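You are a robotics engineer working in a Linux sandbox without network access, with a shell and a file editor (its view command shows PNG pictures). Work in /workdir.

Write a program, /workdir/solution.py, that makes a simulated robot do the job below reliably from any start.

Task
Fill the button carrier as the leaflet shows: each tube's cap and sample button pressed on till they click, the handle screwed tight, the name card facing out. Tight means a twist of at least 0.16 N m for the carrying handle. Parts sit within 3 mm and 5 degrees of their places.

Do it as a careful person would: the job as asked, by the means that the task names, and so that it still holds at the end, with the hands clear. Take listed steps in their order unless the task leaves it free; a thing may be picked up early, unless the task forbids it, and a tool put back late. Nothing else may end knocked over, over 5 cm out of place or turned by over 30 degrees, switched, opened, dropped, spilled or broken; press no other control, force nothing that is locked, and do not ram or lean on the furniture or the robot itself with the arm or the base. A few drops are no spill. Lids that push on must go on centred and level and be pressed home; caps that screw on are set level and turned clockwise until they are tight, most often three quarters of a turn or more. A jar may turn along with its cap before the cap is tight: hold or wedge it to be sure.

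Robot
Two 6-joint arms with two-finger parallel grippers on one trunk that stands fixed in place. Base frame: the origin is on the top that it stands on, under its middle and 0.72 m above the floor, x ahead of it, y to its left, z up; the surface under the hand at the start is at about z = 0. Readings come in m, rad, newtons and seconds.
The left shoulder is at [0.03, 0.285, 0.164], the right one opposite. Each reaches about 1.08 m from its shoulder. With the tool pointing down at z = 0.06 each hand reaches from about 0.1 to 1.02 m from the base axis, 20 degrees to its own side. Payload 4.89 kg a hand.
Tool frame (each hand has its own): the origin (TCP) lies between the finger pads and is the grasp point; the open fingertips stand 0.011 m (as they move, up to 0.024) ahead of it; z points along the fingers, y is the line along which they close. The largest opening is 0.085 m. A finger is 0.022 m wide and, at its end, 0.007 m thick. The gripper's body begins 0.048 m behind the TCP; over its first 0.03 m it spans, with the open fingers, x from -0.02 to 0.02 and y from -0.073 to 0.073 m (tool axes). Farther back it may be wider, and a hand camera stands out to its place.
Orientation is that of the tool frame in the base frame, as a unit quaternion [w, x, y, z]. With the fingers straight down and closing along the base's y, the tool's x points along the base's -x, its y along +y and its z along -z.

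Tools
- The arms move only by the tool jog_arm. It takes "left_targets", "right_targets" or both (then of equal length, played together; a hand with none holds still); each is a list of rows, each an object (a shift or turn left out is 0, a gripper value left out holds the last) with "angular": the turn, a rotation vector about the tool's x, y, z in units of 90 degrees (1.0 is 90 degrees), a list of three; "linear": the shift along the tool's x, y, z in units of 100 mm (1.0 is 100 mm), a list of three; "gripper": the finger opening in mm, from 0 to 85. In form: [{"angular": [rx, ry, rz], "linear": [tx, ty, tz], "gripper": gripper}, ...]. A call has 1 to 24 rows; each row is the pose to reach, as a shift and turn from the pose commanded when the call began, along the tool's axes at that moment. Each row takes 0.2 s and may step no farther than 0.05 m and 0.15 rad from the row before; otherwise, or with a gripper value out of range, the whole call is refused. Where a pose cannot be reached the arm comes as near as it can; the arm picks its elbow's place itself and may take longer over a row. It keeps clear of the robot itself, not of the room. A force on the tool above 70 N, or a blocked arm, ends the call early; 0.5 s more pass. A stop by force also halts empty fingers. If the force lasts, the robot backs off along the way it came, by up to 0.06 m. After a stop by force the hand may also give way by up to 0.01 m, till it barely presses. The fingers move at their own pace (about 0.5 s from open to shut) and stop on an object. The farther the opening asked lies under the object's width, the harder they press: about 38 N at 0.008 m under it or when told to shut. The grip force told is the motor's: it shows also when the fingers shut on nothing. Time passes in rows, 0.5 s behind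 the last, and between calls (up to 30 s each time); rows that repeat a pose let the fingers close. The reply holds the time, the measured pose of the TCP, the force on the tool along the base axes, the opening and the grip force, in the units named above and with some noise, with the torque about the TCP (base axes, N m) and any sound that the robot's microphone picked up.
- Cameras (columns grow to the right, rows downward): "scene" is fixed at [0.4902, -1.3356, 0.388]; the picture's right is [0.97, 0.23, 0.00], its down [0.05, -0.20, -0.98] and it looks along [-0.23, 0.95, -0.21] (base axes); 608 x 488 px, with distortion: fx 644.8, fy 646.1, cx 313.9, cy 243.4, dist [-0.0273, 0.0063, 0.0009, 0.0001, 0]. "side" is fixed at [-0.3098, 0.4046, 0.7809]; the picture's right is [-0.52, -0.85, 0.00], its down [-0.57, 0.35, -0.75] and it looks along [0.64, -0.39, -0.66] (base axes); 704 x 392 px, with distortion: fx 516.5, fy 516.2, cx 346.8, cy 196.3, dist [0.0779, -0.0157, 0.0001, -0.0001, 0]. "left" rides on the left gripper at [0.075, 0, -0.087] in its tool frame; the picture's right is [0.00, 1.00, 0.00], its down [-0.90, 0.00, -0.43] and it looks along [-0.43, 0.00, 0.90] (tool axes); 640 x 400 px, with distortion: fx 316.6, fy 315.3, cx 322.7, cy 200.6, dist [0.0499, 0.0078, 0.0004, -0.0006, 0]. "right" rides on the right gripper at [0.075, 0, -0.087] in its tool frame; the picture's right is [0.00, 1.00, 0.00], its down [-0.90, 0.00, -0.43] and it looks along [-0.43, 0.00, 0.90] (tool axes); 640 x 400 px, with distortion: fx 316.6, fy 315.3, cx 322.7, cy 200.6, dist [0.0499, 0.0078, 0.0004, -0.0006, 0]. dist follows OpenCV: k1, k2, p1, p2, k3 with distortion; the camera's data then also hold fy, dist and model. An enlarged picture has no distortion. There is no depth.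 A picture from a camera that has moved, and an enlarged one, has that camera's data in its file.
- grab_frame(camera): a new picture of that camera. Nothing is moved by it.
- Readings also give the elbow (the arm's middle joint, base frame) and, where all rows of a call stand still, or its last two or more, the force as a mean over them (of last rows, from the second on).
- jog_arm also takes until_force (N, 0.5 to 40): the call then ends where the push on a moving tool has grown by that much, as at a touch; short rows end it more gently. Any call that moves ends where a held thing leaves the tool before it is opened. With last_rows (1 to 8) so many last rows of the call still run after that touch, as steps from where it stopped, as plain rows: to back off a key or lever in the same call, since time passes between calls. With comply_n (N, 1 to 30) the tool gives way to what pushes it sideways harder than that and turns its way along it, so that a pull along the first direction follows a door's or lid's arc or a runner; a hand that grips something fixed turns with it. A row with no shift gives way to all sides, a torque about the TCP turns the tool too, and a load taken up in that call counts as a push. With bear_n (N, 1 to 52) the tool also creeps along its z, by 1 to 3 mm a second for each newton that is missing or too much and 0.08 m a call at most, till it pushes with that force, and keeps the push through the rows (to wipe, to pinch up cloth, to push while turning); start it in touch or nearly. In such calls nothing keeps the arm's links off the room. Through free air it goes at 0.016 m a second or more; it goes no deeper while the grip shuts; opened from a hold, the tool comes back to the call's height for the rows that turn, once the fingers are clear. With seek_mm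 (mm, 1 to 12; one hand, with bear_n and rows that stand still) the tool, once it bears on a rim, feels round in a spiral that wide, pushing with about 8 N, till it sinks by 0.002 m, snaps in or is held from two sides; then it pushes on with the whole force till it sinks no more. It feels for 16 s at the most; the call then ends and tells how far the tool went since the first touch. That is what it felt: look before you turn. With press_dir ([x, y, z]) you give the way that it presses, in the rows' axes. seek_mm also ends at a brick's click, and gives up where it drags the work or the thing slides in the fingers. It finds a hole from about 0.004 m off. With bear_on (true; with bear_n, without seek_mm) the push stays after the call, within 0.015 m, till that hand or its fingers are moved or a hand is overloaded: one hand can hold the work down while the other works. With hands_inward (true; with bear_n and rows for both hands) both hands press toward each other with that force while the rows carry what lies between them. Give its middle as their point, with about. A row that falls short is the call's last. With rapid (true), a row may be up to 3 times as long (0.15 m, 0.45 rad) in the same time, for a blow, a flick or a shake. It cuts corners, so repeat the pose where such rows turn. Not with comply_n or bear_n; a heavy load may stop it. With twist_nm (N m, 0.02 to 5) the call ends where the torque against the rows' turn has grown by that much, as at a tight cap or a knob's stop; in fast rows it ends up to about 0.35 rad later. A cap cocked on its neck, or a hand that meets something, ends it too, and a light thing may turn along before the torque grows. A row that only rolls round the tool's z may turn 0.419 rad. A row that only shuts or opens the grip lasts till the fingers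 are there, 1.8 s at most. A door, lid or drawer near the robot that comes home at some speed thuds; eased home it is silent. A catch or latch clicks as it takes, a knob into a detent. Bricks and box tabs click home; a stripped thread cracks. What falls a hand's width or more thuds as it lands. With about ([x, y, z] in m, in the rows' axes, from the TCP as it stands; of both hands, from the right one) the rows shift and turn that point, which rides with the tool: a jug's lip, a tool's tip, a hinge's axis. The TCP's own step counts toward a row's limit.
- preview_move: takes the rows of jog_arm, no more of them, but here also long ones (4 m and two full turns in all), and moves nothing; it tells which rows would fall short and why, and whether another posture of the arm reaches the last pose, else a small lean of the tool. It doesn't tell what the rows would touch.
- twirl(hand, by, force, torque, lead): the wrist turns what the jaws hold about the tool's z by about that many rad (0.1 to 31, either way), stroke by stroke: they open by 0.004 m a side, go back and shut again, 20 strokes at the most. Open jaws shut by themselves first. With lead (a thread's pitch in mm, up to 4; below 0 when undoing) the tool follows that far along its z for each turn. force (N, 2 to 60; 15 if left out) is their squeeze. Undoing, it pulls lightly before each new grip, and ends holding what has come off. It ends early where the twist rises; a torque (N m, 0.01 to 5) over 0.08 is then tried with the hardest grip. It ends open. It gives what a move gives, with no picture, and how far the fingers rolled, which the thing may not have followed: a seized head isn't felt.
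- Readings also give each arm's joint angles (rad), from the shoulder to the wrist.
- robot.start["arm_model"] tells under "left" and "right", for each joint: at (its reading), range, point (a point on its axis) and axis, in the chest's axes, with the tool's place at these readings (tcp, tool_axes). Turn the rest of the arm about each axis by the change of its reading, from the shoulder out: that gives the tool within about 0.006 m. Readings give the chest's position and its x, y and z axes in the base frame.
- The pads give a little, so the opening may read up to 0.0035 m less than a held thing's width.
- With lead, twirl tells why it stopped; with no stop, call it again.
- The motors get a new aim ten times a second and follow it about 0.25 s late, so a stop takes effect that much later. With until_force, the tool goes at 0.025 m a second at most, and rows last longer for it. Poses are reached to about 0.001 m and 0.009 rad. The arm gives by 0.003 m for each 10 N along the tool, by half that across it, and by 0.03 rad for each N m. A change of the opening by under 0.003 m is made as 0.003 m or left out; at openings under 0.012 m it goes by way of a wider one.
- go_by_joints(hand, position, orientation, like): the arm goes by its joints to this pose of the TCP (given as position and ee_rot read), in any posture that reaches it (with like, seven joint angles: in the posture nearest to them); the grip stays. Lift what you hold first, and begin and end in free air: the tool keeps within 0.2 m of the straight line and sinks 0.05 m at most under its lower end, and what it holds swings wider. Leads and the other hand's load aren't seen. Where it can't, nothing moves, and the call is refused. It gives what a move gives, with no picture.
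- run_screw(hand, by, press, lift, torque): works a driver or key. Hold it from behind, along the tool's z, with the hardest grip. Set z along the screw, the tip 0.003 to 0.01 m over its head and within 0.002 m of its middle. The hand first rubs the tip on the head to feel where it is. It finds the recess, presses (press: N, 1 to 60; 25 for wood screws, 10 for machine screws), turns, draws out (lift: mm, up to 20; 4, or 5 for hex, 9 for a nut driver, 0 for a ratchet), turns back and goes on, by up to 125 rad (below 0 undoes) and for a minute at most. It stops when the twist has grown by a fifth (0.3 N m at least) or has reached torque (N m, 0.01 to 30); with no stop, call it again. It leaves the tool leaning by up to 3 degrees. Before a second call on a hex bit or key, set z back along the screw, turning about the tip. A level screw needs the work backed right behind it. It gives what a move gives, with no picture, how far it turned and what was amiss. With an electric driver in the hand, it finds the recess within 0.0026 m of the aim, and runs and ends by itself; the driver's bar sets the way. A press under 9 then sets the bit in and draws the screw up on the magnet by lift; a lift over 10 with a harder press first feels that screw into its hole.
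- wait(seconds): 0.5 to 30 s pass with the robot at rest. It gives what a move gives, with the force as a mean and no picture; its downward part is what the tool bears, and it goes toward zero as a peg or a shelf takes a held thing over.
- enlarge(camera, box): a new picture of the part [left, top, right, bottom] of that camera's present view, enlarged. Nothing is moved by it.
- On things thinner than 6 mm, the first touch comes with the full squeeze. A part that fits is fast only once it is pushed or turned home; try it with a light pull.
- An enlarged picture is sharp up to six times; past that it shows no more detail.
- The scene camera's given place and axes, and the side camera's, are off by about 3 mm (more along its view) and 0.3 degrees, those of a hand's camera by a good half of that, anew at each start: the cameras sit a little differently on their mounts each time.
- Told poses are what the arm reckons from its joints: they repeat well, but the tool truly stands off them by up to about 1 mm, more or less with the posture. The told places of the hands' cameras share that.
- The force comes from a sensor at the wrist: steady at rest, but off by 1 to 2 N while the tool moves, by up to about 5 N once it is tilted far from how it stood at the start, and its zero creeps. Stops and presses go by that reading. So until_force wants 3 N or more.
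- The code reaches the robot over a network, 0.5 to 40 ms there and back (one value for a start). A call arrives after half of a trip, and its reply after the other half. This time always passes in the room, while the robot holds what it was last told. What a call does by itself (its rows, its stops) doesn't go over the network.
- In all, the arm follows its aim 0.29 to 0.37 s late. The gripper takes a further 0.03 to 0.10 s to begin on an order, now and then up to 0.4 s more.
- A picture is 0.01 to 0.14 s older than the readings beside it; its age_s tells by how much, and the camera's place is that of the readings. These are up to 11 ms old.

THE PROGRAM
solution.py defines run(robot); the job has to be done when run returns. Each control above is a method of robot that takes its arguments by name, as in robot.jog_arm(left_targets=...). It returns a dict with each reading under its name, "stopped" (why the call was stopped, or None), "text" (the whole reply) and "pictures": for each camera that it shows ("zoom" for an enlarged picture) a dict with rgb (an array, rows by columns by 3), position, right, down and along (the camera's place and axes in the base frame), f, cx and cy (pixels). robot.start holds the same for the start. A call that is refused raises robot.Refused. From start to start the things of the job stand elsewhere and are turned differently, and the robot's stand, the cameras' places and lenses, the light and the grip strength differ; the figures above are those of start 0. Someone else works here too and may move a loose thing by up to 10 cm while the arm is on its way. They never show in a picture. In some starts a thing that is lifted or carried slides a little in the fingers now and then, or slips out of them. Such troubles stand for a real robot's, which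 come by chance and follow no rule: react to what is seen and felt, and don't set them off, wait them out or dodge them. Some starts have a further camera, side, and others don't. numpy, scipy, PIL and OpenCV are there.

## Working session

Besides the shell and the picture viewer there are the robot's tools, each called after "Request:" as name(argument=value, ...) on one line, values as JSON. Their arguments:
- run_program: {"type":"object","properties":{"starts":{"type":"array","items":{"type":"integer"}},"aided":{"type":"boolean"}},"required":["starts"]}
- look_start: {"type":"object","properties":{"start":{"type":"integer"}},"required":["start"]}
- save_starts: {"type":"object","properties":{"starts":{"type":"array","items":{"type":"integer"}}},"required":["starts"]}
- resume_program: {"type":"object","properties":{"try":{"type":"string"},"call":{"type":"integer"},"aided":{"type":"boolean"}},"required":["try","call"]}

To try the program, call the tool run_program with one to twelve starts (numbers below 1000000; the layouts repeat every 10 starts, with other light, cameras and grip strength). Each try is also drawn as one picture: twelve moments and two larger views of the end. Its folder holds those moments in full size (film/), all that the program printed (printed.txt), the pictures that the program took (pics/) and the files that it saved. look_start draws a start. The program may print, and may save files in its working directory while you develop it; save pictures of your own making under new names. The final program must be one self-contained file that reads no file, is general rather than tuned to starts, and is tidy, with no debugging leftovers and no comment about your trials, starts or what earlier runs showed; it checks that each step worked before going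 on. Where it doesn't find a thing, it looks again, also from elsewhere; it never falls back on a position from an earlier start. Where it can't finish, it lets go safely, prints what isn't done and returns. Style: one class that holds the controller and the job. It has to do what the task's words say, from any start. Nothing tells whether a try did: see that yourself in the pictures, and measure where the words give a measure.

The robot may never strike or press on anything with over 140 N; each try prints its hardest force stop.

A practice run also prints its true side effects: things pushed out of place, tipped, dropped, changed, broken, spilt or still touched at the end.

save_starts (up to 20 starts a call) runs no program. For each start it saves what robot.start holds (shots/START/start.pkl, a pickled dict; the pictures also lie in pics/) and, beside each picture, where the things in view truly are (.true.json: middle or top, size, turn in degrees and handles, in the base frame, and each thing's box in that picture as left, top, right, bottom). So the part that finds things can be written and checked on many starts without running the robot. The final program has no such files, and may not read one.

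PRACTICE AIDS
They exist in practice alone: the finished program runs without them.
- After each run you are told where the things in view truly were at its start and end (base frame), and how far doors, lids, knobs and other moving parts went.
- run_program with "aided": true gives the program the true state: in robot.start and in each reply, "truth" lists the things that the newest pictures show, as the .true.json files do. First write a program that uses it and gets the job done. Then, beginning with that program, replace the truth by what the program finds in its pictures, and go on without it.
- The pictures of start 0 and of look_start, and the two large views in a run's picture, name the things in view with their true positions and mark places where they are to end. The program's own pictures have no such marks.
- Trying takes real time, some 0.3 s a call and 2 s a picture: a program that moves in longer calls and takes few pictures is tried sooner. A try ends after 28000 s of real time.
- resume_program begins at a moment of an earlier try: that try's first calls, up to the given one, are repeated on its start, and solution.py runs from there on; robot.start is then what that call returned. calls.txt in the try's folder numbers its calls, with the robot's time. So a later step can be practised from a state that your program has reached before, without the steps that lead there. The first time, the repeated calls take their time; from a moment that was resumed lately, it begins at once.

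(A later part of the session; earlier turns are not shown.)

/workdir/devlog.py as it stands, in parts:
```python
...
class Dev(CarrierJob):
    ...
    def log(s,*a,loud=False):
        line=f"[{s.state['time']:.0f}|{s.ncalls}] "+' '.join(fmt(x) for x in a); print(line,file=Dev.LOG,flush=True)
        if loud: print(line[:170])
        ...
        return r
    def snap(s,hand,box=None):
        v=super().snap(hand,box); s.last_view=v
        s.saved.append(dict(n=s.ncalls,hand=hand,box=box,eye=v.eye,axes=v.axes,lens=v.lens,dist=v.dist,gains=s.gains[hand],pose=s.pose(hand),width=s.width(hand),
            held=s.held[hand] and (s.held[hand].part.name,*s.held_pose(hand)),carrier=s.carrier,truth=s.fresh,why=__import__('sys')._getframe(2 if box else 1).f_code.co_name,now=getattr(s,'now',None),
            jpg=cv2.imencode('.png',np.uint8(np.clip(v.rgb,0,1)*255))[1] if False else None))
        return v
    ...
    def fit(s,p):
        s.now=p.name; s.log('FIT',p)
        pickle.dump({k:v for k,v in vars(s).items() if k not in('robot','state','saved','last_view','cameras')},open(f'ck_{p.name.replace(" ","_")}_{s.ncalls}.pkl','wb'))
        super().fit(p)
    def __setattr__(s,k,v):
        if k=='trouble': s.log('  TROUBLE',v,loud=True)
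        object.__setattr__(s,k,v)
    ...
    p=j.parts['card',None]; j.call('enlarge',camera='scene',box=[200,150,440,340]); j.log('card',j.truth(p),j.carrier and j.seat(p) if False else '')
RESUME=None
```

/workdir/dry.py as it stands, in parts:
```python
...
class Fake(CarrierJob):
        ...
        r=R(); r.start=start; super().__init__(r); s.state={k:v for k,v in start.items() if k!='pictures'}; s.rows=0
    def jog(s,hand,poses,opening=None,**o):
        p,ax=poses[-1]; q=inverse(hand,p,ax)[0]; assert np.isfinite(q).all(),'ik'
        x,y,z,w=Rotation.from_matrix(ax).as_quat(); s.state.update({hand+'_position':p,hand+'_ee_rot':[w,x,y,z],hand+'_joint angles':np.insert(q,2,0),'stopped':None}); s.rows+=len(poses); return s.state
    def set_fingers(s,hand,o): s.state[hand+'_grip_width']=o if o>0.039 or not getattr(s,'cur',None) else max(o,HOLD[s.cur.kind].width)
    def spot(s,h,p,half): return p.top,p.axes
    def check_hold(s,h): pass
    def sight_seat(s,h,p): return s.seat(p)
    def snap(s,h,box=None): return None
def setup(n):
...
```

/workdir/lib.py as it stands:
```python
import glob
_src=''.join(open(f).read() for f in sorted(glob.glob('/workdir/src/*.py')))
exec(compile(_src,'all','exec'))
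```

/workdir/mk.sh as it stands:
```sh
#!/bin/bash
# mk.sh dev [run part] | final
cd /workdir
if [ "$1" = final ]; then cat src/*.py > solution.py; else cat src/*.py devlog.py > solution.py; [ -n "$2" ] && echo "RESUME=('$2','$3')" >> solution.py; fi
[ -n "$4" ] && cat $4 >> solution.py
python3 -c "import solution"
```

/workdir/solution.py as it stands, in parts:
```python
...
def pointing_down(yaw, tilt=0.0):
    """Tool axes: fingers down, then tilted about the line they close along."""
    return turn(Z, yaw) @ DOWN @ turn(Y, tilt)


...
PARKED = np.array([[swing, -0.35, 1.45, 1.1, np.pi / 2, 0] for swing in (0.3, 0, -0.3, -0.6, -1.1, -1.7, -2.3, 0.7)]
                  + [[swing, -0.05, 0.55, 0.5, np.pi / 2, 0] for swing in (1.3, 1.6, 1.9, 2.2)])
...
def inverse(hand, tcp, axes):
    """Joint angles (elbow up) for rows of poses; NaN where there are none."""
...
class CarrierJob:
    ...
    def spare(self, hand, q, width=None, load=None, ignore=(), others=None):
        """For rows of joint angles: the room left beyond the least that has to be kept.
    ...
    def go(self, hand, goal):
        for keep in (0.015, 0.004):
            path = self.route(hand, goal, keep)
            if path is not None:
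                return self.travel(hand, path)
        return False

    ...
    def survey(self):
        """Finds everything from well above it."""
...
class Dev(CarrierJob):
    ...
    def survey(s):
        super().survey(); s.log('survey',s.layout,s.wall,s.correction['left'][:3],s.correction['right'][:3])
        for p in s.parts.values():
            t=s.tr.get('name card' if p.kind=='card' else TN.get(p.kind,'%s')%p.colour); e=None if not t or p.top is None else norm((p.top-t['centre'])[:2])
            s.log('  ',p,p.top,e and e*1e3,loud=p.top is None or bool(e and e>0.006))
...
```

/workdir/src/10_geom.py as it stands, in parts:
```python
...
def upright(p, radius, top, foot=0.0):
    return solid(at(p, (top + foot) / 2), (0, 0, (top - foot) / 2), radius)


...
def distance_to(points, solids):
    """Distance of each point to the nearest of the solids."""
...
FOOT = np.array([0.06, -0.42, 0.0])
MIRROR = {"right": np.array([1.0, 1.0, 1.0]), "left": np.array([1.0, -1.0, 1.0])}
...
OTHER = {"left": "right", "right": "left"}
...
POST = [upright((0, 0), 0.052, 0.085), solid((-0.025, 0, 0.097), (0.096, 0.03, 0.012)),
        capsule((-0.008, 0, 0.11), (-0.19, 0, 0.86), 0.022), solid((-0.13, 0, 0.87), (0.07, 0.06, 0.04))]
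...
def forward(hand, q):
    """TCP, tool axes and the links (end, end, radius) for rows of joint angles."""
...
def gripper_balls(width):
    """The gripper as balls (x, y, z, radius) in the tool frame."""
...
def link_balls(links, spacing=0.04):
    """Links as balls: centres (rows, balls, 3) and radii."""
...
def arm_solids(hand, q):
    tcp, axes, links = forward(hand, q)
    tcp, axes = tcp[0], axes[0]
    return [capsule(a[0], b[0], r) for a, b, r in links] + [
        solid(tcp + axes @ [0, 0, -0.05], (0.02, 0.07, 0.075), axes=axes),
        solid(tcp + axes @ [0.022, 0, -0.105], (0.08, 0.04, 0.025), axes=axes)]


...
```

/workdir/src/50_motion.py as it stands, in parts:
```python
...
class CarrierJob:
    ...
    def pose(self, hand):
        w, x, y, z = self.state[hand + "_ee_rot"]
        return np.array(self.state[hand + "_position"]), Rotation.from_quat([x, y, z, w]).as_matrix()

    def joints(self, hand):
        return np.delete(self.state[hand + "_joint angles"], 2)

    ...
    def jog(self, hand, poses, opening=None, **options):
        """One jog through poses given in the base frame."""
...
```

```bash
cd /workdir && ls runs/016_start30 runs/016_start30/* | head -60; cat $(find runs/016_start30 -name log.txt) | cut -c1-220
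```

```text
runs/016_start30/calls.txt
runs/016_start30/ck_blue_cap_197.pkl
runs/016_start30/ck_blue_tube_56.pkl
runs/016_start30/ck_orange_cap_242.pkl
runs/016_start30/ck_orange_tube_87.pkl
runs/016_start30/ck_pink_button_264.pkl
runs/016_start30/ck_pink_cap_104.pkl
runs/016_start30/ck_pink_tube_13.pkl
runs/016_start30/ck_purple_cap_221.pkl
runs/016_start30/ck_purple_tube_72.pkl
runs/016_start30/ck_teal_cap_172.pkl
runs/016_start30/ck_teal_tube_42.pkl
runs/016_start30/ck_yellow_cap_127.pkl
runs/016_start30/ck_yellow_tube_28.pkl
runs/016_start30/film.png
runs/016_start30/log.txt
runs/016_start30/printed.txt
runs/016_start30/solution.py
runs/016_start30/views.pkl

runs/016_start30:
calls.txt
ck_blue_cap_197.pkl
ck_blue_tube_56.pkl
ck_orange_cap_242.pkl
ck_orange_tube_87.pkl
ck_pink_button_264.pkl
ck_pink_cap_104.pkl
ck_pink_tube_13.pkl
ck_purple_cap_221.pkl
ck_purple_tube_72.pkl
ck_teal_cap_172.pkl
ck_teal_tube_42.pkl
ck_yellow_cap_127.pkl
ck_yellow_tube_28.pkl
film
film.png
log.txt
pics
printed.txt
solution.py
views.pkl

runs/016_start30/film:
00_0s.png
01_26s.png
02_50s.png
03_75s.png
04_104s.png
05_134s.png
06_163s.png
07_210s.png
08_269s.png
09_339s.png
10_420s.png
11_512s.png

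runs/016_start30/pics:
000_left.json
000_left.png
[14|8]   carrier (210.6 -25.2 -1.5)
[21|13] survey [pink yellow teal blue purple orange] 0.592 (-1.4 -1.2 -0.8) (0.2 -0.2 4.4)
[21|13]    pink tube (281.7 285.9 100.0) 1.333
[21|13]    purple tube (299.5 352.3 100.0) 0.8228
[21|13]    blue tube (366.6 333.9 100.0) 0.6301
[21|13]    teal tube (264.5 220.3 100.0) 1.656
[21|13]    yellow tube (330.9 201.4 100.0) 1.868
[21|13]    orange tube (347.4 268.8 100.0) 0.5933
[21|13]    pink cap (223.4 -289.9 19.0) 0.6506
[21|13]    purple cap (236.5 -352.2 19.0) 1.509
[21|13]    blue cap (90.3 -276.7 19.0) 1.871
[21|13]    teal cap (231.3 -168.2 19.0) 1.06
[21|13]    yellow cap (166.8 -373.2 19.0) 1.26
[21|13]    orange cap (68.8 -181.7 19.0) None
[21|13]    pink button (301.8 -296.3 24.0) 0.7027
[21|13]    purple button (296.3 -196.2 24.0) None
[21|13]    blue button (310.2 -446.8 24.0) 0.8497
[21|13]    teal button (298.8 -246.2 24.0) 0.8521
[21|13]    yellow button (306.8 -395.2 24.0) 0.86
[21|13]    orange button (304.4 -345.7 24.0) None
[21|13]    handle (82.3 159.6 148.0) None
[21|13]    card (99.0 273.0 58.0) 1
[21|13] FIT pink tube
[21|13]   plan left cost 0.5349 tilt 0 (0.0 0.0 -8.3) 0.2
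[26|16]   spot (-0.1 1.3 0.0) [0.7833 3.735] [truth-exp (-0.6 -0.2 0.5) tilt 0 yaw -105]
[38|22]   hold 0.0288 30.5 moved (0.0 0.0 0.0) dr -8.146e-15 [0.825 3.443] [truth-exp (-0.9 0.3 0.6) tilt 0 yaw -150]
[38|23]   seat (252.7 42.3 103.0) (-0.0 -0.4 0.0) [0.7368 3.332]
[43|25]   lower -0.1004 (0.1 -0.1 -0.1) (-0.10 -0.30 1.00) True
[46|28]   seated (-0.5 -0.2 0.0) [0.75 4.128] [truth-exp (-0.2 0.9 0.5) tilt 0 yaw -150]
[46|28] FIT yellow tube
[46|28]   plan left cost 0.3479 tilt 0 (0.0 0.0 -8.3) 0.2
[49|30]   spot (0.3 1.6 0.0) [0.8083 4.202] [truth-exp (-1.2 0.0 0.5) tilt 0 yaw -105]
[60|36]   hold 0.0288 31 moved (0.0 0.0 -0.0) dr -1.214e-14 [0.8167 3.49] [truth-exp (-0.4 0.5 0.3) tilt 0 yaw -135]
[60|37]   seat (252.5 -25.7 103.0) (-0.2 0.0 0.0) [0.5877 3.383]
[65|39]   lower 0.2995 (0.2 -0.4 0.3) (0.50 -0.50 1.10) True
[68|42]   seated (0.4 0.4 0.0) [0.85 3.917] [truth-exp (-0.9 0.3 0.5) tilt 0 yaw -135]
[68|42] FIT teal tube
[68|42]   plan left cost 0.5686 tilt 0 (0.0 0.0 -8.3) 0.2
[72|44]   spot (-0.6 1.0 -0.0) [0.8083 4.146] [truth-exp (-0.9 -0.3 0.5) tilt 0 yaw -105]
[84|50]   hold 0.0288 31.2 moved (0.0 0.0 0.0) dr -9.575e-15 [0.85 3.427] [truth-exp (-1.1 0.8 -0.3) tilt 0 yaw -150]
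[84|51]   seat (252.2 -93.5 103.0) (-0.4 0.1 0.0) [0.4474 3.036]
[90|53]   lower -0.1004 (0.4 -0.5 -0.1) (0.30 -0.20 0.80) True
[93|56]   seated (0.0 0.2 0.0) [0.8917 4.347] [truth-exp (-0.2 0.4 0.5) tilt 0 yaw -150]
[93|56] FIT blue tube
[93|56]   plan left cost 0.5405 tilt 0 (0.0 0.0 -8.3) 0.2
[99|59]   spot (0.4 0.7 0.0) [0.8917 4.295] [truth-exp (-1.0 -0.6 0.5) tilt 0 yaw -105]
[114|66]   hold 0.0288 31.1 moved (-0.3 -0.0 -0.0) dr 0.1075 [0.8 2.953] [truth-exp (-0.5 0.2 -0.4) tilt 0 yaw -166]
[114|67]   seat (168.3 42.1 103.0) (0.6 0.0 0.0) [0.4415 1.869]
[119|69]   lower 0.1007 (0.5 -0.0 0.1) (0.20 0.20 0.80) True
[122|72]   seated (0.6 0.8 0.0) [0.825 4.633] [truth-exp (-0.8 0.0 0.5) tilt 0 yaw -166]
[122|72] FIT purple tube
[122|72]   plan left cost 0.7326 tilt 0 (0.0 0.0 -8.3) 0.2
[127|74]   spot (-0.0 0.8 -0.0) [0.9 4.822] [truth-exp (-0.5 -0.1 0.5) tilt 0 yaw -105]
[144|81]   hold 0.0288 31 moved (-0.0 0.0 -0.0) dr 1.332e-14 [0.7917 3.513] [truth-exp (-1.1 0.5 -0.1) tilt 0 yaw -180]
[144|82]   seat (168.5 -25.7 103.0) (0.1 0.1 0.0) [0.5 2.37]
[148|84]   lower -0.3991 (0.4 -0.5 -0.4) (-100.0 -100.0 700.0) True
[152|87]   seated (0.0 -0.2 0.0) [0.7583 3.882] [truth-exp (-0.5 0.9 0.5) tilt 0 yaw 180]
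[152|87] FIT orange tube
[152|87]   plan left cost 0.5793 tilt 0 (0.0 0.0 -8.3) 0.2
[163|91]   spot (1.7 0.3 -0.0) [0.8833 4.328] [truth-exp (-1.1 -0.1 0.5) tilt 0 yaw -105]
[177|98]   hold 0.0288 31.2 moved (0.0 0.0 0.0) dr -1.097e-14 [0.8 2.945] [truth-exp (-0.8 1.1 -0.4) tilt 0 yaw -165]
[177|99]   seat (168.2 -93.8 103.0) (-0.4 -0.1 0.0) [0.4795 2.171]
[182|101]   lower -0.09986 (0.1 -0.3 -0.1) (0.00 0.20 0.90) True
[185|104]   seated (0.0 0.0 0.0) [0.75 4.24] [truth-exp (-1.2 0.8 0.5) tilt 0 yaw -165]
[185|104] FIT pink cap
[185|104]   plan left cost 0.4774 tilt 0 (0.0 0.0 6.9) 0.2
[190|108]   spot (1.0 -0.1 0.0) [1 5.562] [truth-exp (-0.3 -0.1 0.3) tilt 0 yaw 165]
[201|114]   hold 0.0356 23.8 moved (0.2 0.1 -0.0) dr -0.006128 [0.8833 6.737] [truth-exp (-0.3 0.6 0.3) tilt 0 yaw -179]
[201|115]   seat (252.5 42.3 110.0) (0.4 0.1 0.0) [0.5667 3.663]
[206|117]   lower 1.402 (-0.2 -0.1 1.4) (-0.30 0.20 1.50) True
[211|121]   seated (0.4 -0.2 1.0) [0.9333 6.832] [truth-exp (-0.5 0.9 0.3) tilt 0 yaw 180]
[219|126]     heard snap
[221|127] FIT yellow cap
[221|127]   plan left cost 1.704 tilt -24 (-6.3 0.0 7.6) 0.7
[239|133]   spot (0.6 0.1 -0.0) [1 5.529] [truth-exp (0.7 0.0 0.3) tilt 0 yaw -160]
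[252|139]   TROUBLE the yellow cap is not in the fingers
[252|139]   search yellow cap (167.3 -373.0 19.0)
[269|146]   found (166.8 -373.5 19.0)
[269|146]   plan left cost 1.597 tilt -24 (-6.3 0.0 7.6) 0.4
[290|153]   spot (0.4 0.7 -0.0) [1 4.702] [truth-exp (0.7 -0.2 0.3) tilt 0 yaw -160]
[304|160]   hold 0.0368 35 moved (0.7 0.2 -0.3) dr 0.2421 [0.8 4.08] [truth-exp (0.4 -0.0 -0.6) tilt 0 yaw 155]
[304|161]   seat (250.6 -24.0 110.0) (-1.5 1.7 0.0) [0.875 4.276]
[309|163]   lower 1.394 (0.6 -0.4 1.4) (0.30 -0.70 1.50) True
[314|167]   seated (-1.1 1.5 1.0) [0.8833 5.301] [truth-exp (0.9 -0.7 0.3) tilt 0 yaw 155]
[321|171]     heard snap
[322|172] FIT teal cap
[322|172]   plan left cost 0.2798 tilt 0 (0.0 0.0 6.9) 0.2
[341|178]   spot (-0.3 0.4 -0.0) [1 6.514] [truth-exp (-0.0 -0.3 0.3) tilt 0 yaw -173]
[350|184]   hold 0.0364 31.3 moved (0.5 0.2 -0.0) dr -0.0073 [0.9333 6.038] [truth-exp (0.4 -1.3 -0.2) tilt 0 yaw -173]
[350|185]   seat (251.3 -91.5 110.0) (-0.9 2.3 0.0) [0.6167 2.473]
[355|187]   lower 1.206 (0.2 -0.7 1.2) (0.10 0.00 1.60) True
[359|191]   seated (-0.6 2.1 1.0) [0.85 6.449] [truth-exp (0.4 -0.3 0.3) tilt 0 yaw -173]
[368|196]     heard snap
[369|197] FIT blue cap
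[369|197]   plan left cost 0.526 tilt 0 (0.0 0.0 6.9) 0.1
[382|202]   spot (2.0 -0.4 0.0) [1 5.824] [truth-exp (0.0 0.4 0.3) tilt 0 yaw 170]
[392|208]   hold 0.0364 31 moved (0.2 -0.2 -0.0) dr 0.1251 [0.9167 6.588] [truth-exp (-0.1 0.3 0.3) tilt 0 yaw -175]
[392|209]   seat (168.7 42.5 110.0) (0.6 0.3 0.0) [0.6 4.751]
[397|211]   lower 1.4 (0.0 -0.6 1.4) (-0.20 0.00 1.10) True
[402|215]   seated (0.4 0.4 1.0) [0.9833 6.446] [truth-exp (-0.5 0.4 0.3) tilt 0 yaw -175]
[410|220]     heard snap
[411|221] FIT purple cap
[411|221]   plan left cost 0.5902 tilt 0 (0.0 0.0 6.9) 0.1
[417|224]   spot (-0.4 0.5 0.0) [0.9833 5.075] [truth-exp (0.3 0.3 0.3) tilt 0 yaw -180]
[428|230]   hold 0.0368 38.7 moved (0.2 0.3 0.0) dr 0.127 [0.8833 6.002] [truth-exp (-0.4 0.2 0.0) tilt 0 yaw -165]
[428|231]   seat (168.5 -26.3 110.0) (0.4 -0.5 0.0) [0.6583 4.205]
[433|233]   lower 1.1 (-0.1 0.1 1.1) (-0.30 0.50 1.00) True
[437|237]   seated (-0.0 -0.7 1.0) [1 5.589] [truth-exp (-0.1 0.5 0.3) tilt 0 yaw -165]
[444|241]     heard snap
[446|242] FIT orange cap
[446|242]   plan left cost 0.247 tilt 0 (0.0 0.0 6.9) 0.1
[450|245]   spot (1.2 -1.0 0.0) [1 6.297] no truth
[460|251]   hold 0.0364 30.7 moved (0.8 -0.1 0.0) dr 0.006538 [0.9 5.831] no truth
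[460|252]   seat (168.0 -94.1 110.0) (-0.2 -0.3 0.0) [0.6667 4.688]
[465|254]   lower 1.302 (0.2 -0.6 1.3) (0.00 -0.20 1.30) True
[469|258]   seated (-0.2 -0.0 1.0) [0.9167 6.033] no truth
[477|263]     heard snap
[479|264] FIT pink button
[479|264]   plan left cost 0.4955 tilt 0 (0.0 0.0 19.0) 0.2
[483|267]   spot (0.2 -0.7 0.0) [0.85 2.84] [truth-exp (0.1 0.1 0.3) tilt 0 yaw -177]
[494|273]   hold 0.0228 31 moved (0.8 -0.1 0.0) dr -0.3308 [0.8 2.857] [truth-exp (-0.5 0.2 0.3) tilt 0 yaw -162]
[494|274]   seat (252.2 42.0 117.2) (0.1 -0.2 0.0) [0.9667 6.462]
[499|276]   lower 1.1 (-0.5 -0.6 1.1) (0.20 0.00 1.60) True
[503|280]   TROUBLE the pink button is not in its place
[504|282]   TROUBLE the pink button is not in its place
[505|284]   TROUBLE the pink button is not in its place
[506|286]   TROUBLE the pink button is not in its place
[507|288]   TROUBLE the pink button is not in its place
[512|289] END [pink button purple button blue button teal button yellow button orange button handle card]
[512|290] card {'name': 'name card', 'centre': [0.099, 0.274, 0.033], 'size': [0.084, 0.002, 0.05], 'yaw': -98.0, 'tilt': 0, 'foot_top_z': [0.008, 0.058]} 
```

View /workdir/runs/016_start30/film.png

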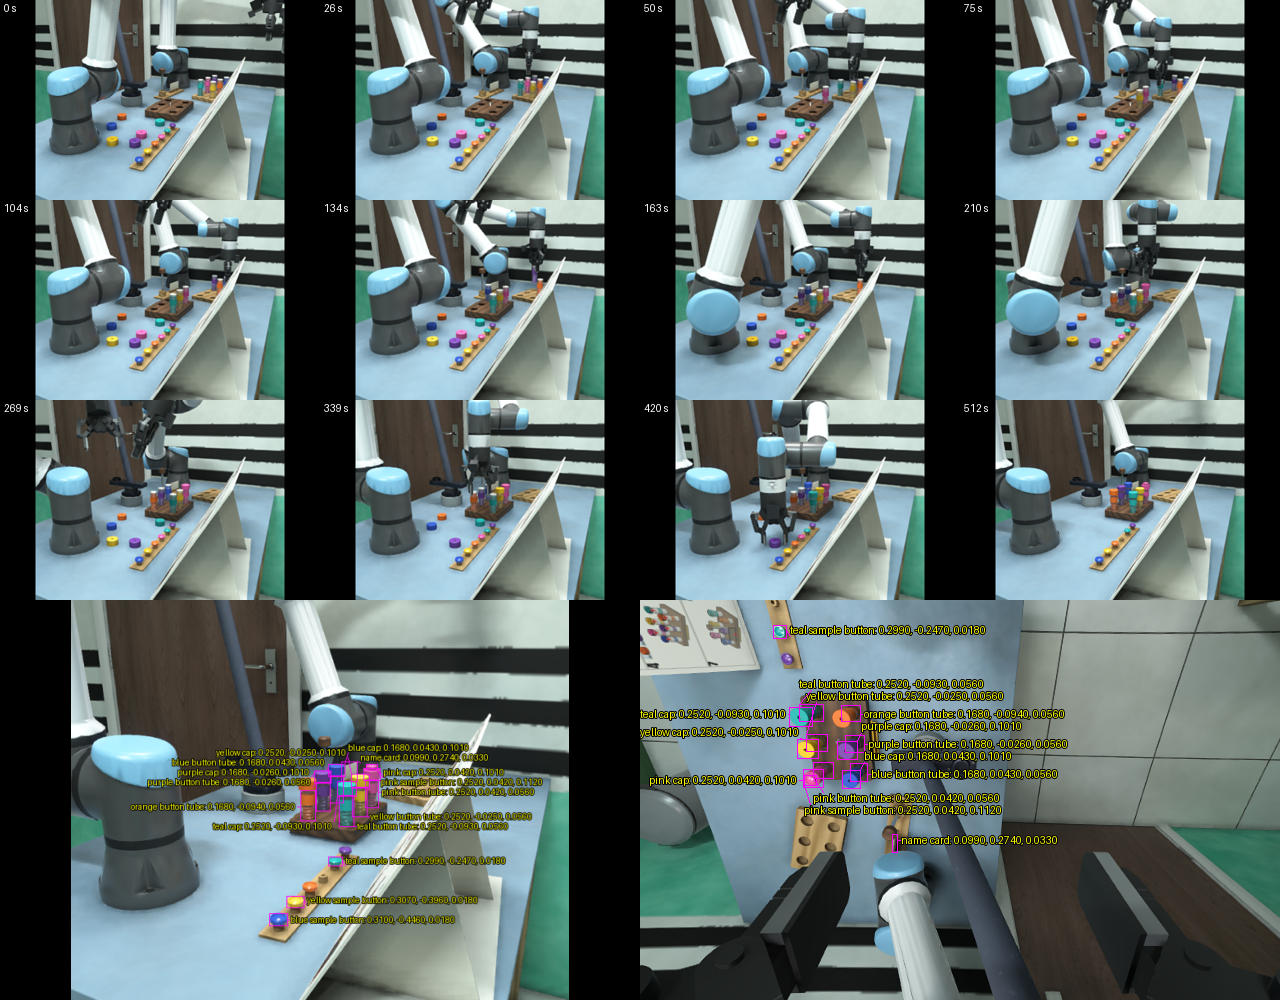

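```bash
cd /workdir && ls runs/016_start30/pics | grep png | tail -20 | tr '\n' ' '; sed -n '128,142p;270,282p' runs/016_start30/calls.txt | cut -c1-260; cat mont.py
```

```text
245_zoom.png 246_zoom.png 253_zoom.png 262_zoom.png 269_zoom.png 270_zoom.png 276_zoom.png 285_zoom.png 291_zoom.png 292_zoom.png 299_zoom.png 308_zoom.png 315_zoom.png 316_zoom.png 322_zoom.png 324_zoom.png 326_zoom.png 328_zoom.png 330_zoom.png 332_zoom.png 128 222.7 s jog_arm
129 227.9 s jog_arm
130 231.5 s jog_arm
131 236.9 s jog_arm
132 239.3 s jog_arm
133 239.3 s enlarge
134 240.2 s jog_arm
135 241.2 s jog_arm
136 242.4 s jog_arm
137 245.8 s jog_arm
138 251.0 s jog_arm
139 251.8 s jog_arm
140 256.9 s jog_arm
141 261.9 s jog_arm
142 263.4 s jog_arm
270 487.5 s jog_arm
271 489.7 s jog_arm
272 493.6 s jog_arm
273 493.6 s enlarge
274 493.7 s enlarge
275 496.8 s jog_arm
276 498.7 s jog_arm
277 499.9 s jog_arm
278 501.7 s jog_arm
279 502.8 s jog_arm
280 502.8 s enlarge
281 503.9 s jog_arm
282 504.0 s enlarge
import sys
from PIL import Image, ImageDraw
def mont(files,out,cols=3,scale=1.0):
    ims=[Image.open(f).convert('RGB') for f in files]
    ims=[im.resize((int(im.width*scale),int(im.height*scale)),Image.LANCZOS) if scale!=1 else im for im in ims]
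    w=max(i.width for i in ims); h=max(i.height for i in ims)
    rows=(len(ims)+cols-1)//cols
    W=Image.new('RGB',(w*min(cols,len(ims)),h*rows))
    for k,(im,f) in enumerate(zip(ims,files)):
        d=ImageDraw.Draw(im); t=f.split('/')[-1]; d.rectangle([0,0,6*len(t)+4,11],fill=(0,0,0)); d.text((2,0),t,fill=(255,255,0))
        W.paste(im,((k%cols)*w,(k//cols)*h))
    W.save(out)
if __name__=='__main__':
    mont(sys.argv[4:],sys.argv[1],int(sys.argv[2]),float(sys.argv[3]))
```

```bash
cd /workdir/runs/016_start30/pics && python3 ../../../mont.py ../../../v/m.png 3 0.7 308_zoom.png 315_zoom.png 316_zoom.png 322_zoom.png 299_zoom.png 292_zoom.png; cd ..; sed -n '135,139p' calls.txt; ls pics | wc -l
```

```text
135 241.2 s jog_arm
136 242.4 s jog_arm
137 245.8 s jog_arm
138 251.0 s jog_arm
139 251.8 s jog_arm
142
```

View /workdir/v/m.png

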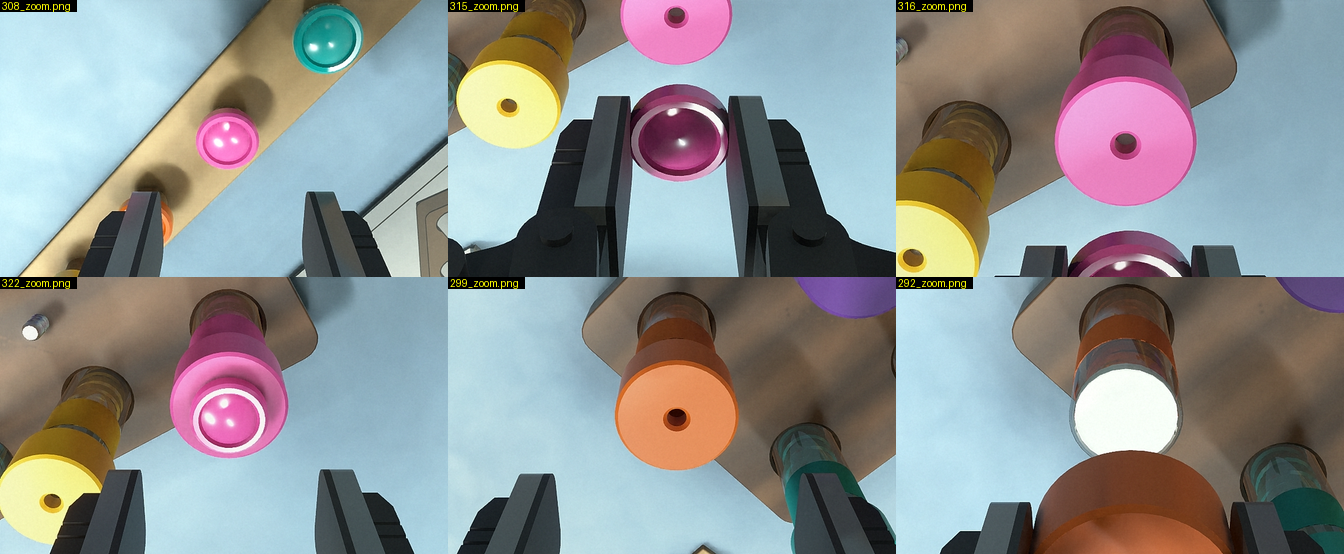

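```bash
cd /workdir && sed -n '105,114p;152,160p' runs/016_start30/calls.txt | tr '\n' ';'; echo; ls runs/016_start30/pics | grep png | tr '\n' ' '; cat runs/016_start30/pics/322_zoom.json; head -5 runs/016_start30/calls.txt
```

```text
105 186.3 s jog_arm;106 187.4 s jog_arm;107 189.8 s jog_arm;108 189.8 s enlarge;109 191.1 s jog_arm;110 193.1 s jog_arm;111 195.2 s jog_arm;112 197.4 s jog_arm;113 201.3 s jog_arm;114 201.3 s enlarge;152 290.2 s jog_arm;153 290.2 s enlarge;154 291.4 s jog_arm;155 293.4 s jog_arm;156 294.7 s jog_arm;157 296.9 s jog_arm;158 300.2 s jog_arm;159 303.9 s jog_arm;160 303.9 s enlarge;
000_left.png 000_right.png 000_scene.png 000_side.png 004_right.png 005_right.png 007_right.png 010_right.png 013_left.png 014_left.png 016_left.png 020_zoom.png 028_zoom.png 029_left.png 035_zoom.png 037_zoom.png 045_zoom.png 046_left.png 053_zoom.png 055_zoom.png 063_zoom.png 064_left.png 070_zoom.png 074_zoom.png 083_zoom.png 084_left.png 090_zoom.png 093_zoom.png 102_zoom.png 103_left.png 109_zoom.png 114_zoom.png 122_zoom.png 123_left.png 128_zoom.png 133_zoom.png 140_zoom.png 141_zoom.png 148_zoom.png 162_zoom.png 173_left.png 177_right.png 185_zoom.png 193_zoom.png 194_zoom.png 200_zoom.png 213_zoom.png 219_zoom.png 220_zoom.png 227_zoom.png 239_zoom.png 245_zoom.png 246_zoom.png 253_zoom.png 262_zoom.png 269_zoom.png 270_zoom.png 276_zoom.png 285_zoom.png 291_zoom.png 292_zoom.png 299_zoom.png 308_zoom.png 315_zoom.png 316_zoom.png 322_zoom.png 324_zoom.png 326_zoom.png 328_zoom.png 330_zoom.png 332_zoom.png {"position": [0.1863, 0.0795, 0.2675], "right": [0.5022, 0.8648, 0.0037], "down": [0.7784, -0.4538, 0.4338], "along": [0.3769, -0.215, -0.901], "f": 831.0, "cx": 320.2, "cy": 182.9, "age_s": 0.03}1 1.7 s jog_arm
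2 5.0 s jog_arm
3 5.1 s grab_frame
4 5.1 s grab_frame
5 8.8 s jog_arm
```

```bash
cd /workdir && python3 - <<'E'
s=open('devlog.py').read()
s=s.replace('''    def snap(s,hand,box=None):''','''    def jog(s,hand,poses,opening=None,**o):
        r=super().jog(hand,poses,opening,**o); d=s.pose(hand)[0]-poses[-1][0]
        if not o.get('bear_n') and not r['stopped'] and norm(d)>0.003:
            s.log('    SHORT',hand,d,s.joints(hand),s.joints(OTHER[hand]),loud=True); s.log(r['text'][:700])
        return r
    def set_fingers(s,h,o):
        r=super().set_fingers(h,o); s.log('    fingers',o*1e3,r*1e3,s.state[h+'_finger_force']); return r
    def snap(s,hand,box=None):''')
s=s.replace("super().fit(p)\n","super().fit(p)\n        if p.name==STOP_AFTER: raise RuntimeError('enough')\n").replace("RESUME=None","RESUME=None\nSTOP_AFTER=None")
open('devlog.py','w').write(s)
E
echo 'STOP_AFTER="yellow cap"' > x.py; ./mk.sh dev 016 yellow_cap x.py
```

```text
(no output)
```

Request:
resume_program(try="016_start30", call=127, aided=true)

```text
start 30: the program ran to its end; ended at 314 s after 44 calls; force stops 0; side effects: none; picture: runs/017_start30/film.png
truly, at the start (base frame, m): pink button tube middle [0.281, 0.287, 0.053], turned -105.0 degrees; yellow button tube middle [0.33, 0.203, 0.053], turned -105.0 degrees; teal button tube middle [0.263, 0.221, 0.053], turned -105.0 degrees; blue button tube middle [0.366, 0.334, 0.053], turned -105.0 degrees; purple button tube middle [0.299, 0.353, 0.053], turned -105.0 degrees; orange button tube middle [0.348, 0.269, 0.053], turned -105.0 degrees; name card middle [0.099, 0.274, 0.033], turned -98.0 degrees; pink cap middle [0.224, -0.29, 0.01], turned 165.0 degrees; pink sample button middle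 [0.302, -0.297, 0.018], turned -177.0 degrees; yellow cap middle [0.168, -0.373, 0.01], turned -160.0 degrees; yellow sample button middle [0.307, -0.396, 0.018], turned -177.0 degrees; teal cap middle [0.232, -0.169, 0.01], turned -173.0 degrees; teal sample button middle [0.299, -0.247, 0.018], turned -177.0 degrees; blue cap middle [0.092, -0.276, 0.01], turned 170.0 degrees; blue sample button middle [0.31, -0.446, 0.018], turned -177.0 degrees; purple cap middle [0.238, -0.352, 0.01], turned -180.0 degrees
truly, at the end (base frame, m): pink button tube middle [0.252, 0.043, 0.056], turned -150.0 degrees; yellow button tube middle [0.252, -0.025, 0.056], turned -135.0 degrees; teal button tube middle [0.252, -0.093, 0.056], turned -150.0 degrees; blue button tube middle [0.168, 0.043, 0.056], turned -166.0 degrees; purple button tube middle [0.168, -0.025, 0.056], turned 180.0 degrees; orange button tube middle [0.167, -0.093, 0.056], turned -165.0 degrees; name card middle [0.099, 0.274, 0.033], turned -98.0 degrees; pink cap middle [0.252, 0.043, 0.101], turned 180.0 degrees; pink sample button middle [0.302, -0.297, 0.018], turned -177.0 degrees; yellow cap middle [0.252, -0.025, 0.101], turned 156.0 degrees; yellow sample button middle [0.307, -0.396, 0.018], turned -177.0 degrees; teal cap middle [0.232, -0.169, 0.01], turned -173.0 degrees; teal sample button middle [0.299, -0.247, 0.018], turned -177.0 degrees; blue cap middle [0.092, -0.276, 0.01], turned 170.0 degrees; blue sample button middle [0.31, -0.446, 0.018], turned -177.0 degrees; purple cap middle [0.238, -0.352, 0.01], turned -180.0 degrees
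[239|132]     SHORT left (3.3 2.8 2.2) (1.14 0.74 1.34 2.24 1.19 -1.16) (0.69 -0.35 1.45 1.10 1.57 -0.00)
[240|134]     SHORT left (2.5 3.0 26.2) (1.14 0.74 1.34 2.24 1.19 -1.16) (0.69 -0.35 1.45 1.10 1.57 -0.00)
[241|135]     SHORT left (2.6 3.0 49.3) (1.14 0.74 1.35 2.24 1.19 -1.16) (0.69 -0.35 1.45 1.10 1.57 -0.00)
[252|139]   TROUBLE the yellow cap is not in the fingers
[252|139]   search yellow cap (167.4 -373.1 19.0)
[263|143]   found (167.9 -373.6 19.0)
[303|165]     SHORT left (-0.9 1.1 -5.1) (0.88 0.04 2.02 2.06 1.56 -2.78) (1.29 -0.05 0.54 0.49 1.57 -0.01)
Stopped: enough
Not done: purple cap, blue cap, teal cap, orange cap, pink button, purple button, blue button, teal button, yellow button, orange button, handle, card
[314|168] END [purple cap blue cap teal cap orange cap pink button purple button blue button teal button yellow button orange button handle card]
```

```bash
cd /workdir && cat runs/017_start30/log.txt | cut -c1-400 | head -90
```

```text
[221|127] FIT yellow cap
[221|127]   plan left cost 1.704 tilt -24 (-6.3 0.0 7.6) 0.5
[223|128]     fingers 53 53.6 0.1
[239|132]     SHORT left (3.3 2.8 2.2) (1.14 0.74 1.34 2.24 1.19 -1.16) (0.69 -0.35 1.45 1.10 1.57 -0.00)
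[239|132] time: 239.3
left_position: [0.1745, -0.3659, 0.0788]
left_ee_rot: [0.078, 0.9, 0.385, -0.189]
left_ft_force: [0.4, 0.6, 0.9]
left_torque: [-0.04, 0.02, 0.04]
left_grip_width: 0.0536
left_finger_force: 0.1
left_joint angles: [1.14, 0.74, 0.0, 1.342, 2.238, 1.187, -1.164]
left_elbow: [0.1741, 0.157, 0.4779]
left hand out of reach, approached as far as the arm can: row 10 (row 10: the arm would meet the robot's body; short by 0.004 m and 0.017 rad)
right_position: [0.2051, -0.1238, 0.5001]
right_ee_rot: [0.0, -0.342, 0.94, 0.001]
right_ft_force: [1.0, -0.1, 0.3]
right_torque: [0.01, 0.16, 0.0]
right_grip_width: 0.0852
right_finger_force: 0.1
right_joint angles: [0.695, -0.354, 0.0, 1.45, 1.098,
[239|133]   spot (0.7 0.1 -0.0) [1 5.71] [truth-exp (0.6 0.1 0.3) tilt 0 yaw -160]
[240|134]     SHORT left (2.5 3.0 26.2) (1.14 0.74 1.34 2.24 1.19 -1.16) (0.69 -0.35 1.45 1.10 1.57 -0.00)
[240|134] time: 240.1
left_position: [0.1743, -0.3657, 0.0768]
left_ee_rot: [0.078, 0.9, 0.385, -0.189]
left_ft_force: [0.1, 0.7, 0.6]
left_torque: [-0.06, -0.03, 0.05]
left_grip_width: 0.0536
left_finger_force: 0.1
left_joint angles: [1.14, 0.744, 0.0, 1.344, 2.243, 1.187, -1.162]
left_elbow: [0.1742, 0.1561, 0.4771]
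left hand out of reach, approached as far as the arm can: row 1 (row 1: the arm would meet the robot's body; short by 0.012 m and 0.017 rad)
right_position: [0.2051, -0.1238, 0.5001]
right_ee_rot: [0.0, -0.342, 0.94, 0.001]
right_ft_force: [0.6, 0.1, 0.1]
right_torque: [-0.01, 0.09, 0.0]
right_grip_width: 0.0852
right_finger_force: 0.1
right_joint angles: [0.695, -0.354, 0.0, 1.45, 1.098
[241|135]     SHORT left (2.6 3.0 49.3) (1.14 0.74 1.35 2.24 1.19 -1.16) (0.69 -0.35 1.45 1.10 1.57 -0.00)
[241|135] time: 241.2
left_position: [0.1744, -0.3657, 0.0759]
left_ee_rot: [0.078, 0.9, 0.385, -0.189]
left_ft_force: [0.2, 1.1, 1.0]
left_torque: [-0.1, -0.03, 0.08]
left_grip_width: 0.0536
left_finger_force: 0.0
left_joint angles: [1.14, 0.744, 0.0, 1.346, 2.244, 1.187, -1.162]
left_elbow: [0.1741, 0.155, 0.4771]
left hand out of reach, approached as far as the arm can: row 2 (row 2: the arm would meet the robot's body; short by 0.004 m and 0.0 rad)
right_position: [0.2051, -0.1238, 0.5001]
right_ee_rot: [0.0, -0.342, 0.94, 0.001]
right_ft_force: [0.9, -0.1, 0.2]
right_torque: [0.02, 0.13, 0.0]
right_grip_width: 0.0852
right_finger_force: 0.0
right_joint angles: [0.695, -0.354, 0.0, 1.45, 1.098, 1.
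[242|136]     fingers 30 30.4 0
[252|139]   TROUBLE the yellow cap is not in the fingers
[252|139]   search yellow cap (167.4 -373.1 19.0)
[263|143]   found (167.9 -373.6 19.0)
[263|143]   plan left cost 1.596 tilt -24 (-6.3 0.0 7.6) 0.4
[265|144]     fingers 53 53.6 0.1
[274|147]   spot (-0.7 0.8 -0.0) [1 4.911] [truth-exp (0.7 -0.2 0.3) tilt 0 yaw -160]
[279|150]     fingers 30 36.8 35.2
[285|153]   hold 0.0368 35.1 moved (0.3 -0.0 -0.2) dr 0.3588 [0.8833 4.253] [truth-exp (0.2 -0.2 -0.2) tilt 0 yaw 156]
[285|154]   seat (250.5 -23.9 110.0) (-1.7 1.9 0.0) [0.8917 3.864]
[290|156]   lower 1.305 (0.5 -0.4 1.3) (0.20 -0.90 1.40) True
[291|157]     fingers 53 52.8 0.1
[295|160]   seated (-1.3 1.6 1.0) [0.9 5.17] [truth-exp (1.2 -0.9 0.3) tilt 0 yaw 156]
[296|161]     fingers 0 0 29.8
[302|164]     heard snap
[303|165]     SHORT left (-0.9 1.1 -5.1) (0.88 0.04 2.02 2.06 1.56 -2.78) (1.29 -0.05 0.54 0.49 1.57 -0.01)
[303|165] time: 303.0
left_position: [0.2499, -0.023, 0.1639]
left_ee_rot: [0.005, 0.967, -0.256, 0.001]
left_ft_force: [0.1, -0.2, -0.4]
left_torque: [0.02, 0.01, 0.0]
left_grip_width: 0.0
left_finger_force: 30.0
left_joint angles: [0.88, 0.035, 0.0, 2.023, 2.065, 1.564, -2.779]
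left_elbow: [0.0639, 0.404, 0.589]
right_position: [0.0035, -0.1275, 0.6914]
right_ee_rot: [-0.001, -0.605, 0.796, 0.0]
right_ft_force: [0.6, 0.3, -0.3]
right_torque: [-0.04, 0.07, -0.01]
right_grip_width: 0.0852
right_finger_force: 0.0
right_joint angles: [1.293, -0.047, 0.0, 0.543, 0.494, 1.569, -0.007]
```

```bash
cd /workdir && cat > t17.py <<'E'
from lib import *
np.set_printoptions(precision=3,suppress=True,linewidth=170)
def near(hand,q,qo,width):
    tcp,axes,links=forward(hand,q); balls=gripper_balls(width); tool=tcp[:,None]+balls[:,:3]@axes.transpose(0,2,1)
    for i,s in enumerate(arm_solids(OTHER[hand],qo)):
        d=(distance_to(tool,[s])-balls[:,3])[0]; k=d.argmin()
        print(i,'tool',round(d[k],4),balls[k],'links',np.array([(distance_to(link_balls([l],0.01)[0],[s])-l[2]).min() for l in links[2:]]))
    print('post',(distance_to(tool,POST)-balls[:,3]).min(),[(distance_to(link_balls([l],0.01)[0],POST)-l[2]).min().round(3) for l in links[2:]])
    print('feet',(distance_to(tool,[upright(FOOT*m,0.077,0.1) for m in MIRROR.values()])-balls[:,3]).min())
near('left',np.array([1.14,0.744,1.346,2.244,1.187,-1.162]),np.array([0.695,-0.354,1.45,1.098,1.57,0]),0.053)
E
python3 t17.py; grep -n "preview" exp*.py | head; grep -rh -m2 -A3 "preview" runs/00[2-7]*/printed.txt | head -20
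```

```text
0 tool 0.0401 [-0.006 -0.032  0.015  0.005] links [0.488 0.476 0.281 0.172 0.147 0.073]
1 tool 0.062 [-0.042  0.    -0.094  0.02 ] links [0.404 0.391 0.284 0.169 0.16  0.087]
2 tool 0.1165 [-0.006 -0.062 -0.08   0.008] links [0.391 0.375 0.304 0.183 0.183 0.147]
3 tool 0.3832 [-0.042  0.    -0.112  0.02 ] links [0.435 0.418 0.482 0.379 0.352 0.348]
4 tool 0.3926 [-0.042  0.    -0.112  0.02 ] links [0.4   0.391 0.378 0.349 0.319 0.306]
5 tool 0.476 [ 0.     0.    -0.118  0.04 ] links [0.304 0.295 0.334 0.376 0.359 0.341]
6 tool 0.4978 [ 0.     0.    -0.118  0.04 ] links [0.284 0.274 0.289 0.378 0.377 0.367]
7 tool 0.4111 [ 0.     0.    -0.118  0.04 ] links [0.217 0.206 0.197 0.271 0.273 0.274]
8 tool 0.285 [ 0.     0.    -0.118  0.04 ] links [0.147 0.134 0.086 0.15  0.151 0.146]
9 tool 0.375 [ 0.     0.    -0.118  0.04 ] links [0.199 0.177 0.158 0.255 0.254 0.245]
post 0.2732917015493558 [np.float64(0.105), np.float64(0.085), np.float64(0.233), np.float64(0.236), np.float64(0.224), np.float64(0.298)]
feet 0.025080690800508888
```

```bash
cd /workdir && cat > x.py <<'E'
def extra(j): pass
def run(robot):
    j=Dev(robot); j.survey(); rng=np.random.default_rng(1); out=[]
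    for hand,parks in (('left',(7,8,1)),):
      other=OTHER[hand]
      for park in parks:
        print('park',park,j.go(other,PARKED[park]))
        j.set_fingers(hand,0.053)
        print(j.go(hand,inverse(hand,np.array([0.33,0.0,0.22]),pointing_down(np.radians(60)))[0]))
        n=0
        while n<130:
            a=rng.uniform(-0.3,1.7); d=np.array([np.cos(a),np.sin(a),0]); base=FOOT*MIRROR[other]
            ax=pointing_down(rng.uniform(0,2*np.pi),np.radians(rng.choice([0,0,-12,12,-24,24,-36]))); z=rng.choice([0.03,0.03,0.08])
            p0,p1=base+0.23*d+z*Z,base+0.06*d+z*Z
            q=inverse(hand,np.array([p0,p1]),ax)
            if not np.isfinite(q).all() or j.spare(hand,q[0],ignore=list(j.things))[0]<0.02: continue
            qs=np.linspace(j.joints(hand),q[0],7)[1:]
            if j.spare(hand,qs,ignore=list(j.things)).min()<0.01: continue
            T,A,_=forward(hand,qs); poses=list(zip(T,A))+[(p0+t*(p1-p0),ax) for t in np.linspace(0,1,18)[1:]]
            tcp,axes=j.pose(hand)
            rows=[{"linear":(10*(p-tcp)@axes).tolist(),"angular":(Rotation.from_matrix(axes.T@r).as_rotvec()*2/np.pi).tolist()} for p,r in poses]
            try: r=robot.preview_move(**{hand+'_targets':rows})
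            except robot.Refused as e: print('refused',str(e)[:100]); n+=1; continue
            out.append(dict(hand=hand,qo=j.joints(other),poses=poses,text=r['text'],keys=list(r))); n+=1
        j.go(hand,PARKED[3])
    pickle.dump(out,open('prev.pkl','wb')); print(out[0]['keys'],out[0]['text'][:1500])
E
./mk.sh dev "" "" x.py; tail -3 solution.py
```

```text
            out.append(dict(hand=hand,qo=j.joints(other),poses=poses,text=r['text'],keys=list(r))); n+=1
        j.go(hand,PARKED[3])
    pickle.dump(out,open('prev.pkl','wb')); print(out[0]['keys'],out[0]['text'][:1500])
```

Request:
run_program(starts=[30], aided=true)

```text
start 30: the program ran to its end; ended at 59 s after 412 calls; force stops 0; side effects: none; picture: runs/018_start30/film.png
truly, at the start (base frame, m): pink button tube middle [0.281, 0.287, 0.053], turned -105.0 degrees; yellow button tube middle [0.33, 0.203, 0.053], turned -105.0 degrees; teal button tube middle [0.263, 0.221, 0.053], turned -105.0 degrees; blue button tube middle [0.366, 0.334, 0.053], turned -105.0 degrees; purple button tube middle [0.299, 0.353, 0.053], turned -105.0 degrees; orange button tube middle [0.348, 0.269, 0.053], turned -105.0 degrees; name card middle [0.099, 0.274, 0.033], turned -98.0 degrees; pink cap middle [0.224, -0.29, 0.01], turned 165.0 degrees; pink sample button middle [0.302, -0.297, 0.018], turned -177.0 degrees; yellow cap middle [0.168, -0.373, 0.01], turned -160.0 degrees; yellow sample button middle [0.307, -0.396, 0.018], turned -177.0 degrees; teal cap middle [0.232, -0.169, 0.01], turned -173.0 degrees; teal sample button middle [0.299, -0.247, 0.018], turned -177.0 degrees; blue cap middle [0.092, -0.276, 0.01], turned 170.0 degrees; blue sample button middle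 [0.31, -0.446, 0.018], turned -177.0 degrees; purple cap middle [0.238, -0.352, 0.01], turned -180.0 degrees
truly, at the end (base frame, m): pink button tube middle [0.281, 0.287, 0.053], turned -105.0 degrees; yellow button tube middle [0.33, 0.203, 0.053], turned -105.0 degrees; teal button tube middle [0.263, 0.221, 0.053], turned -105.0 degrees; blue button tube middle [0.366, 0.334, 0.053], turned -105.0 degrees; purple button tube middle [0.299, 0.353, 0.053], turned -105.0 degrees; orange button tube middle [0.348, 0.269, 0.053], turned -105.0 degrees; name card middle [0.099, 0.274, 0.033], turned -98.0 degrees; pink cap middle [0.224, -0.29, 0.01], turned 165.0 degrees; pink sample button middle [0.302, -0.297, 0.018], turned -177.0 degrees; yellow cap middle [0.168, -0.373, 0.01], turned -160.0 degrees; yellow sample button middle [0.307, -0.396, 0.018], turned -177.0 degrees; teal cap middle [0.232, -0.169, 0.01], turned -173.0 degrees; teal sample button middle [0.299, -0.247, 0.018], turned -177.0 degrees; blue cap middle [0.092, -0.276, 0.01], turned 170.0 degrees; blue sample button middle [0.31, -0.446, 0.018], turned -177.0 degrees; purple cap middle [0.238, -0.352, 0.01], turned -180.0 degrees
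park 7 True
True
park 8 True
True
park 1 True
True
['stopped', 'text', 'left hand would fall short', 'truth', 'pictures'] left hand would fall short: row 15, 16, 17, 18, 19, 20, 21, 22, 23 (row 15: the arm would meet the robot's body; short by 0.007 m and 0.0 rad; no clear posture reaches the last pose from here)
```

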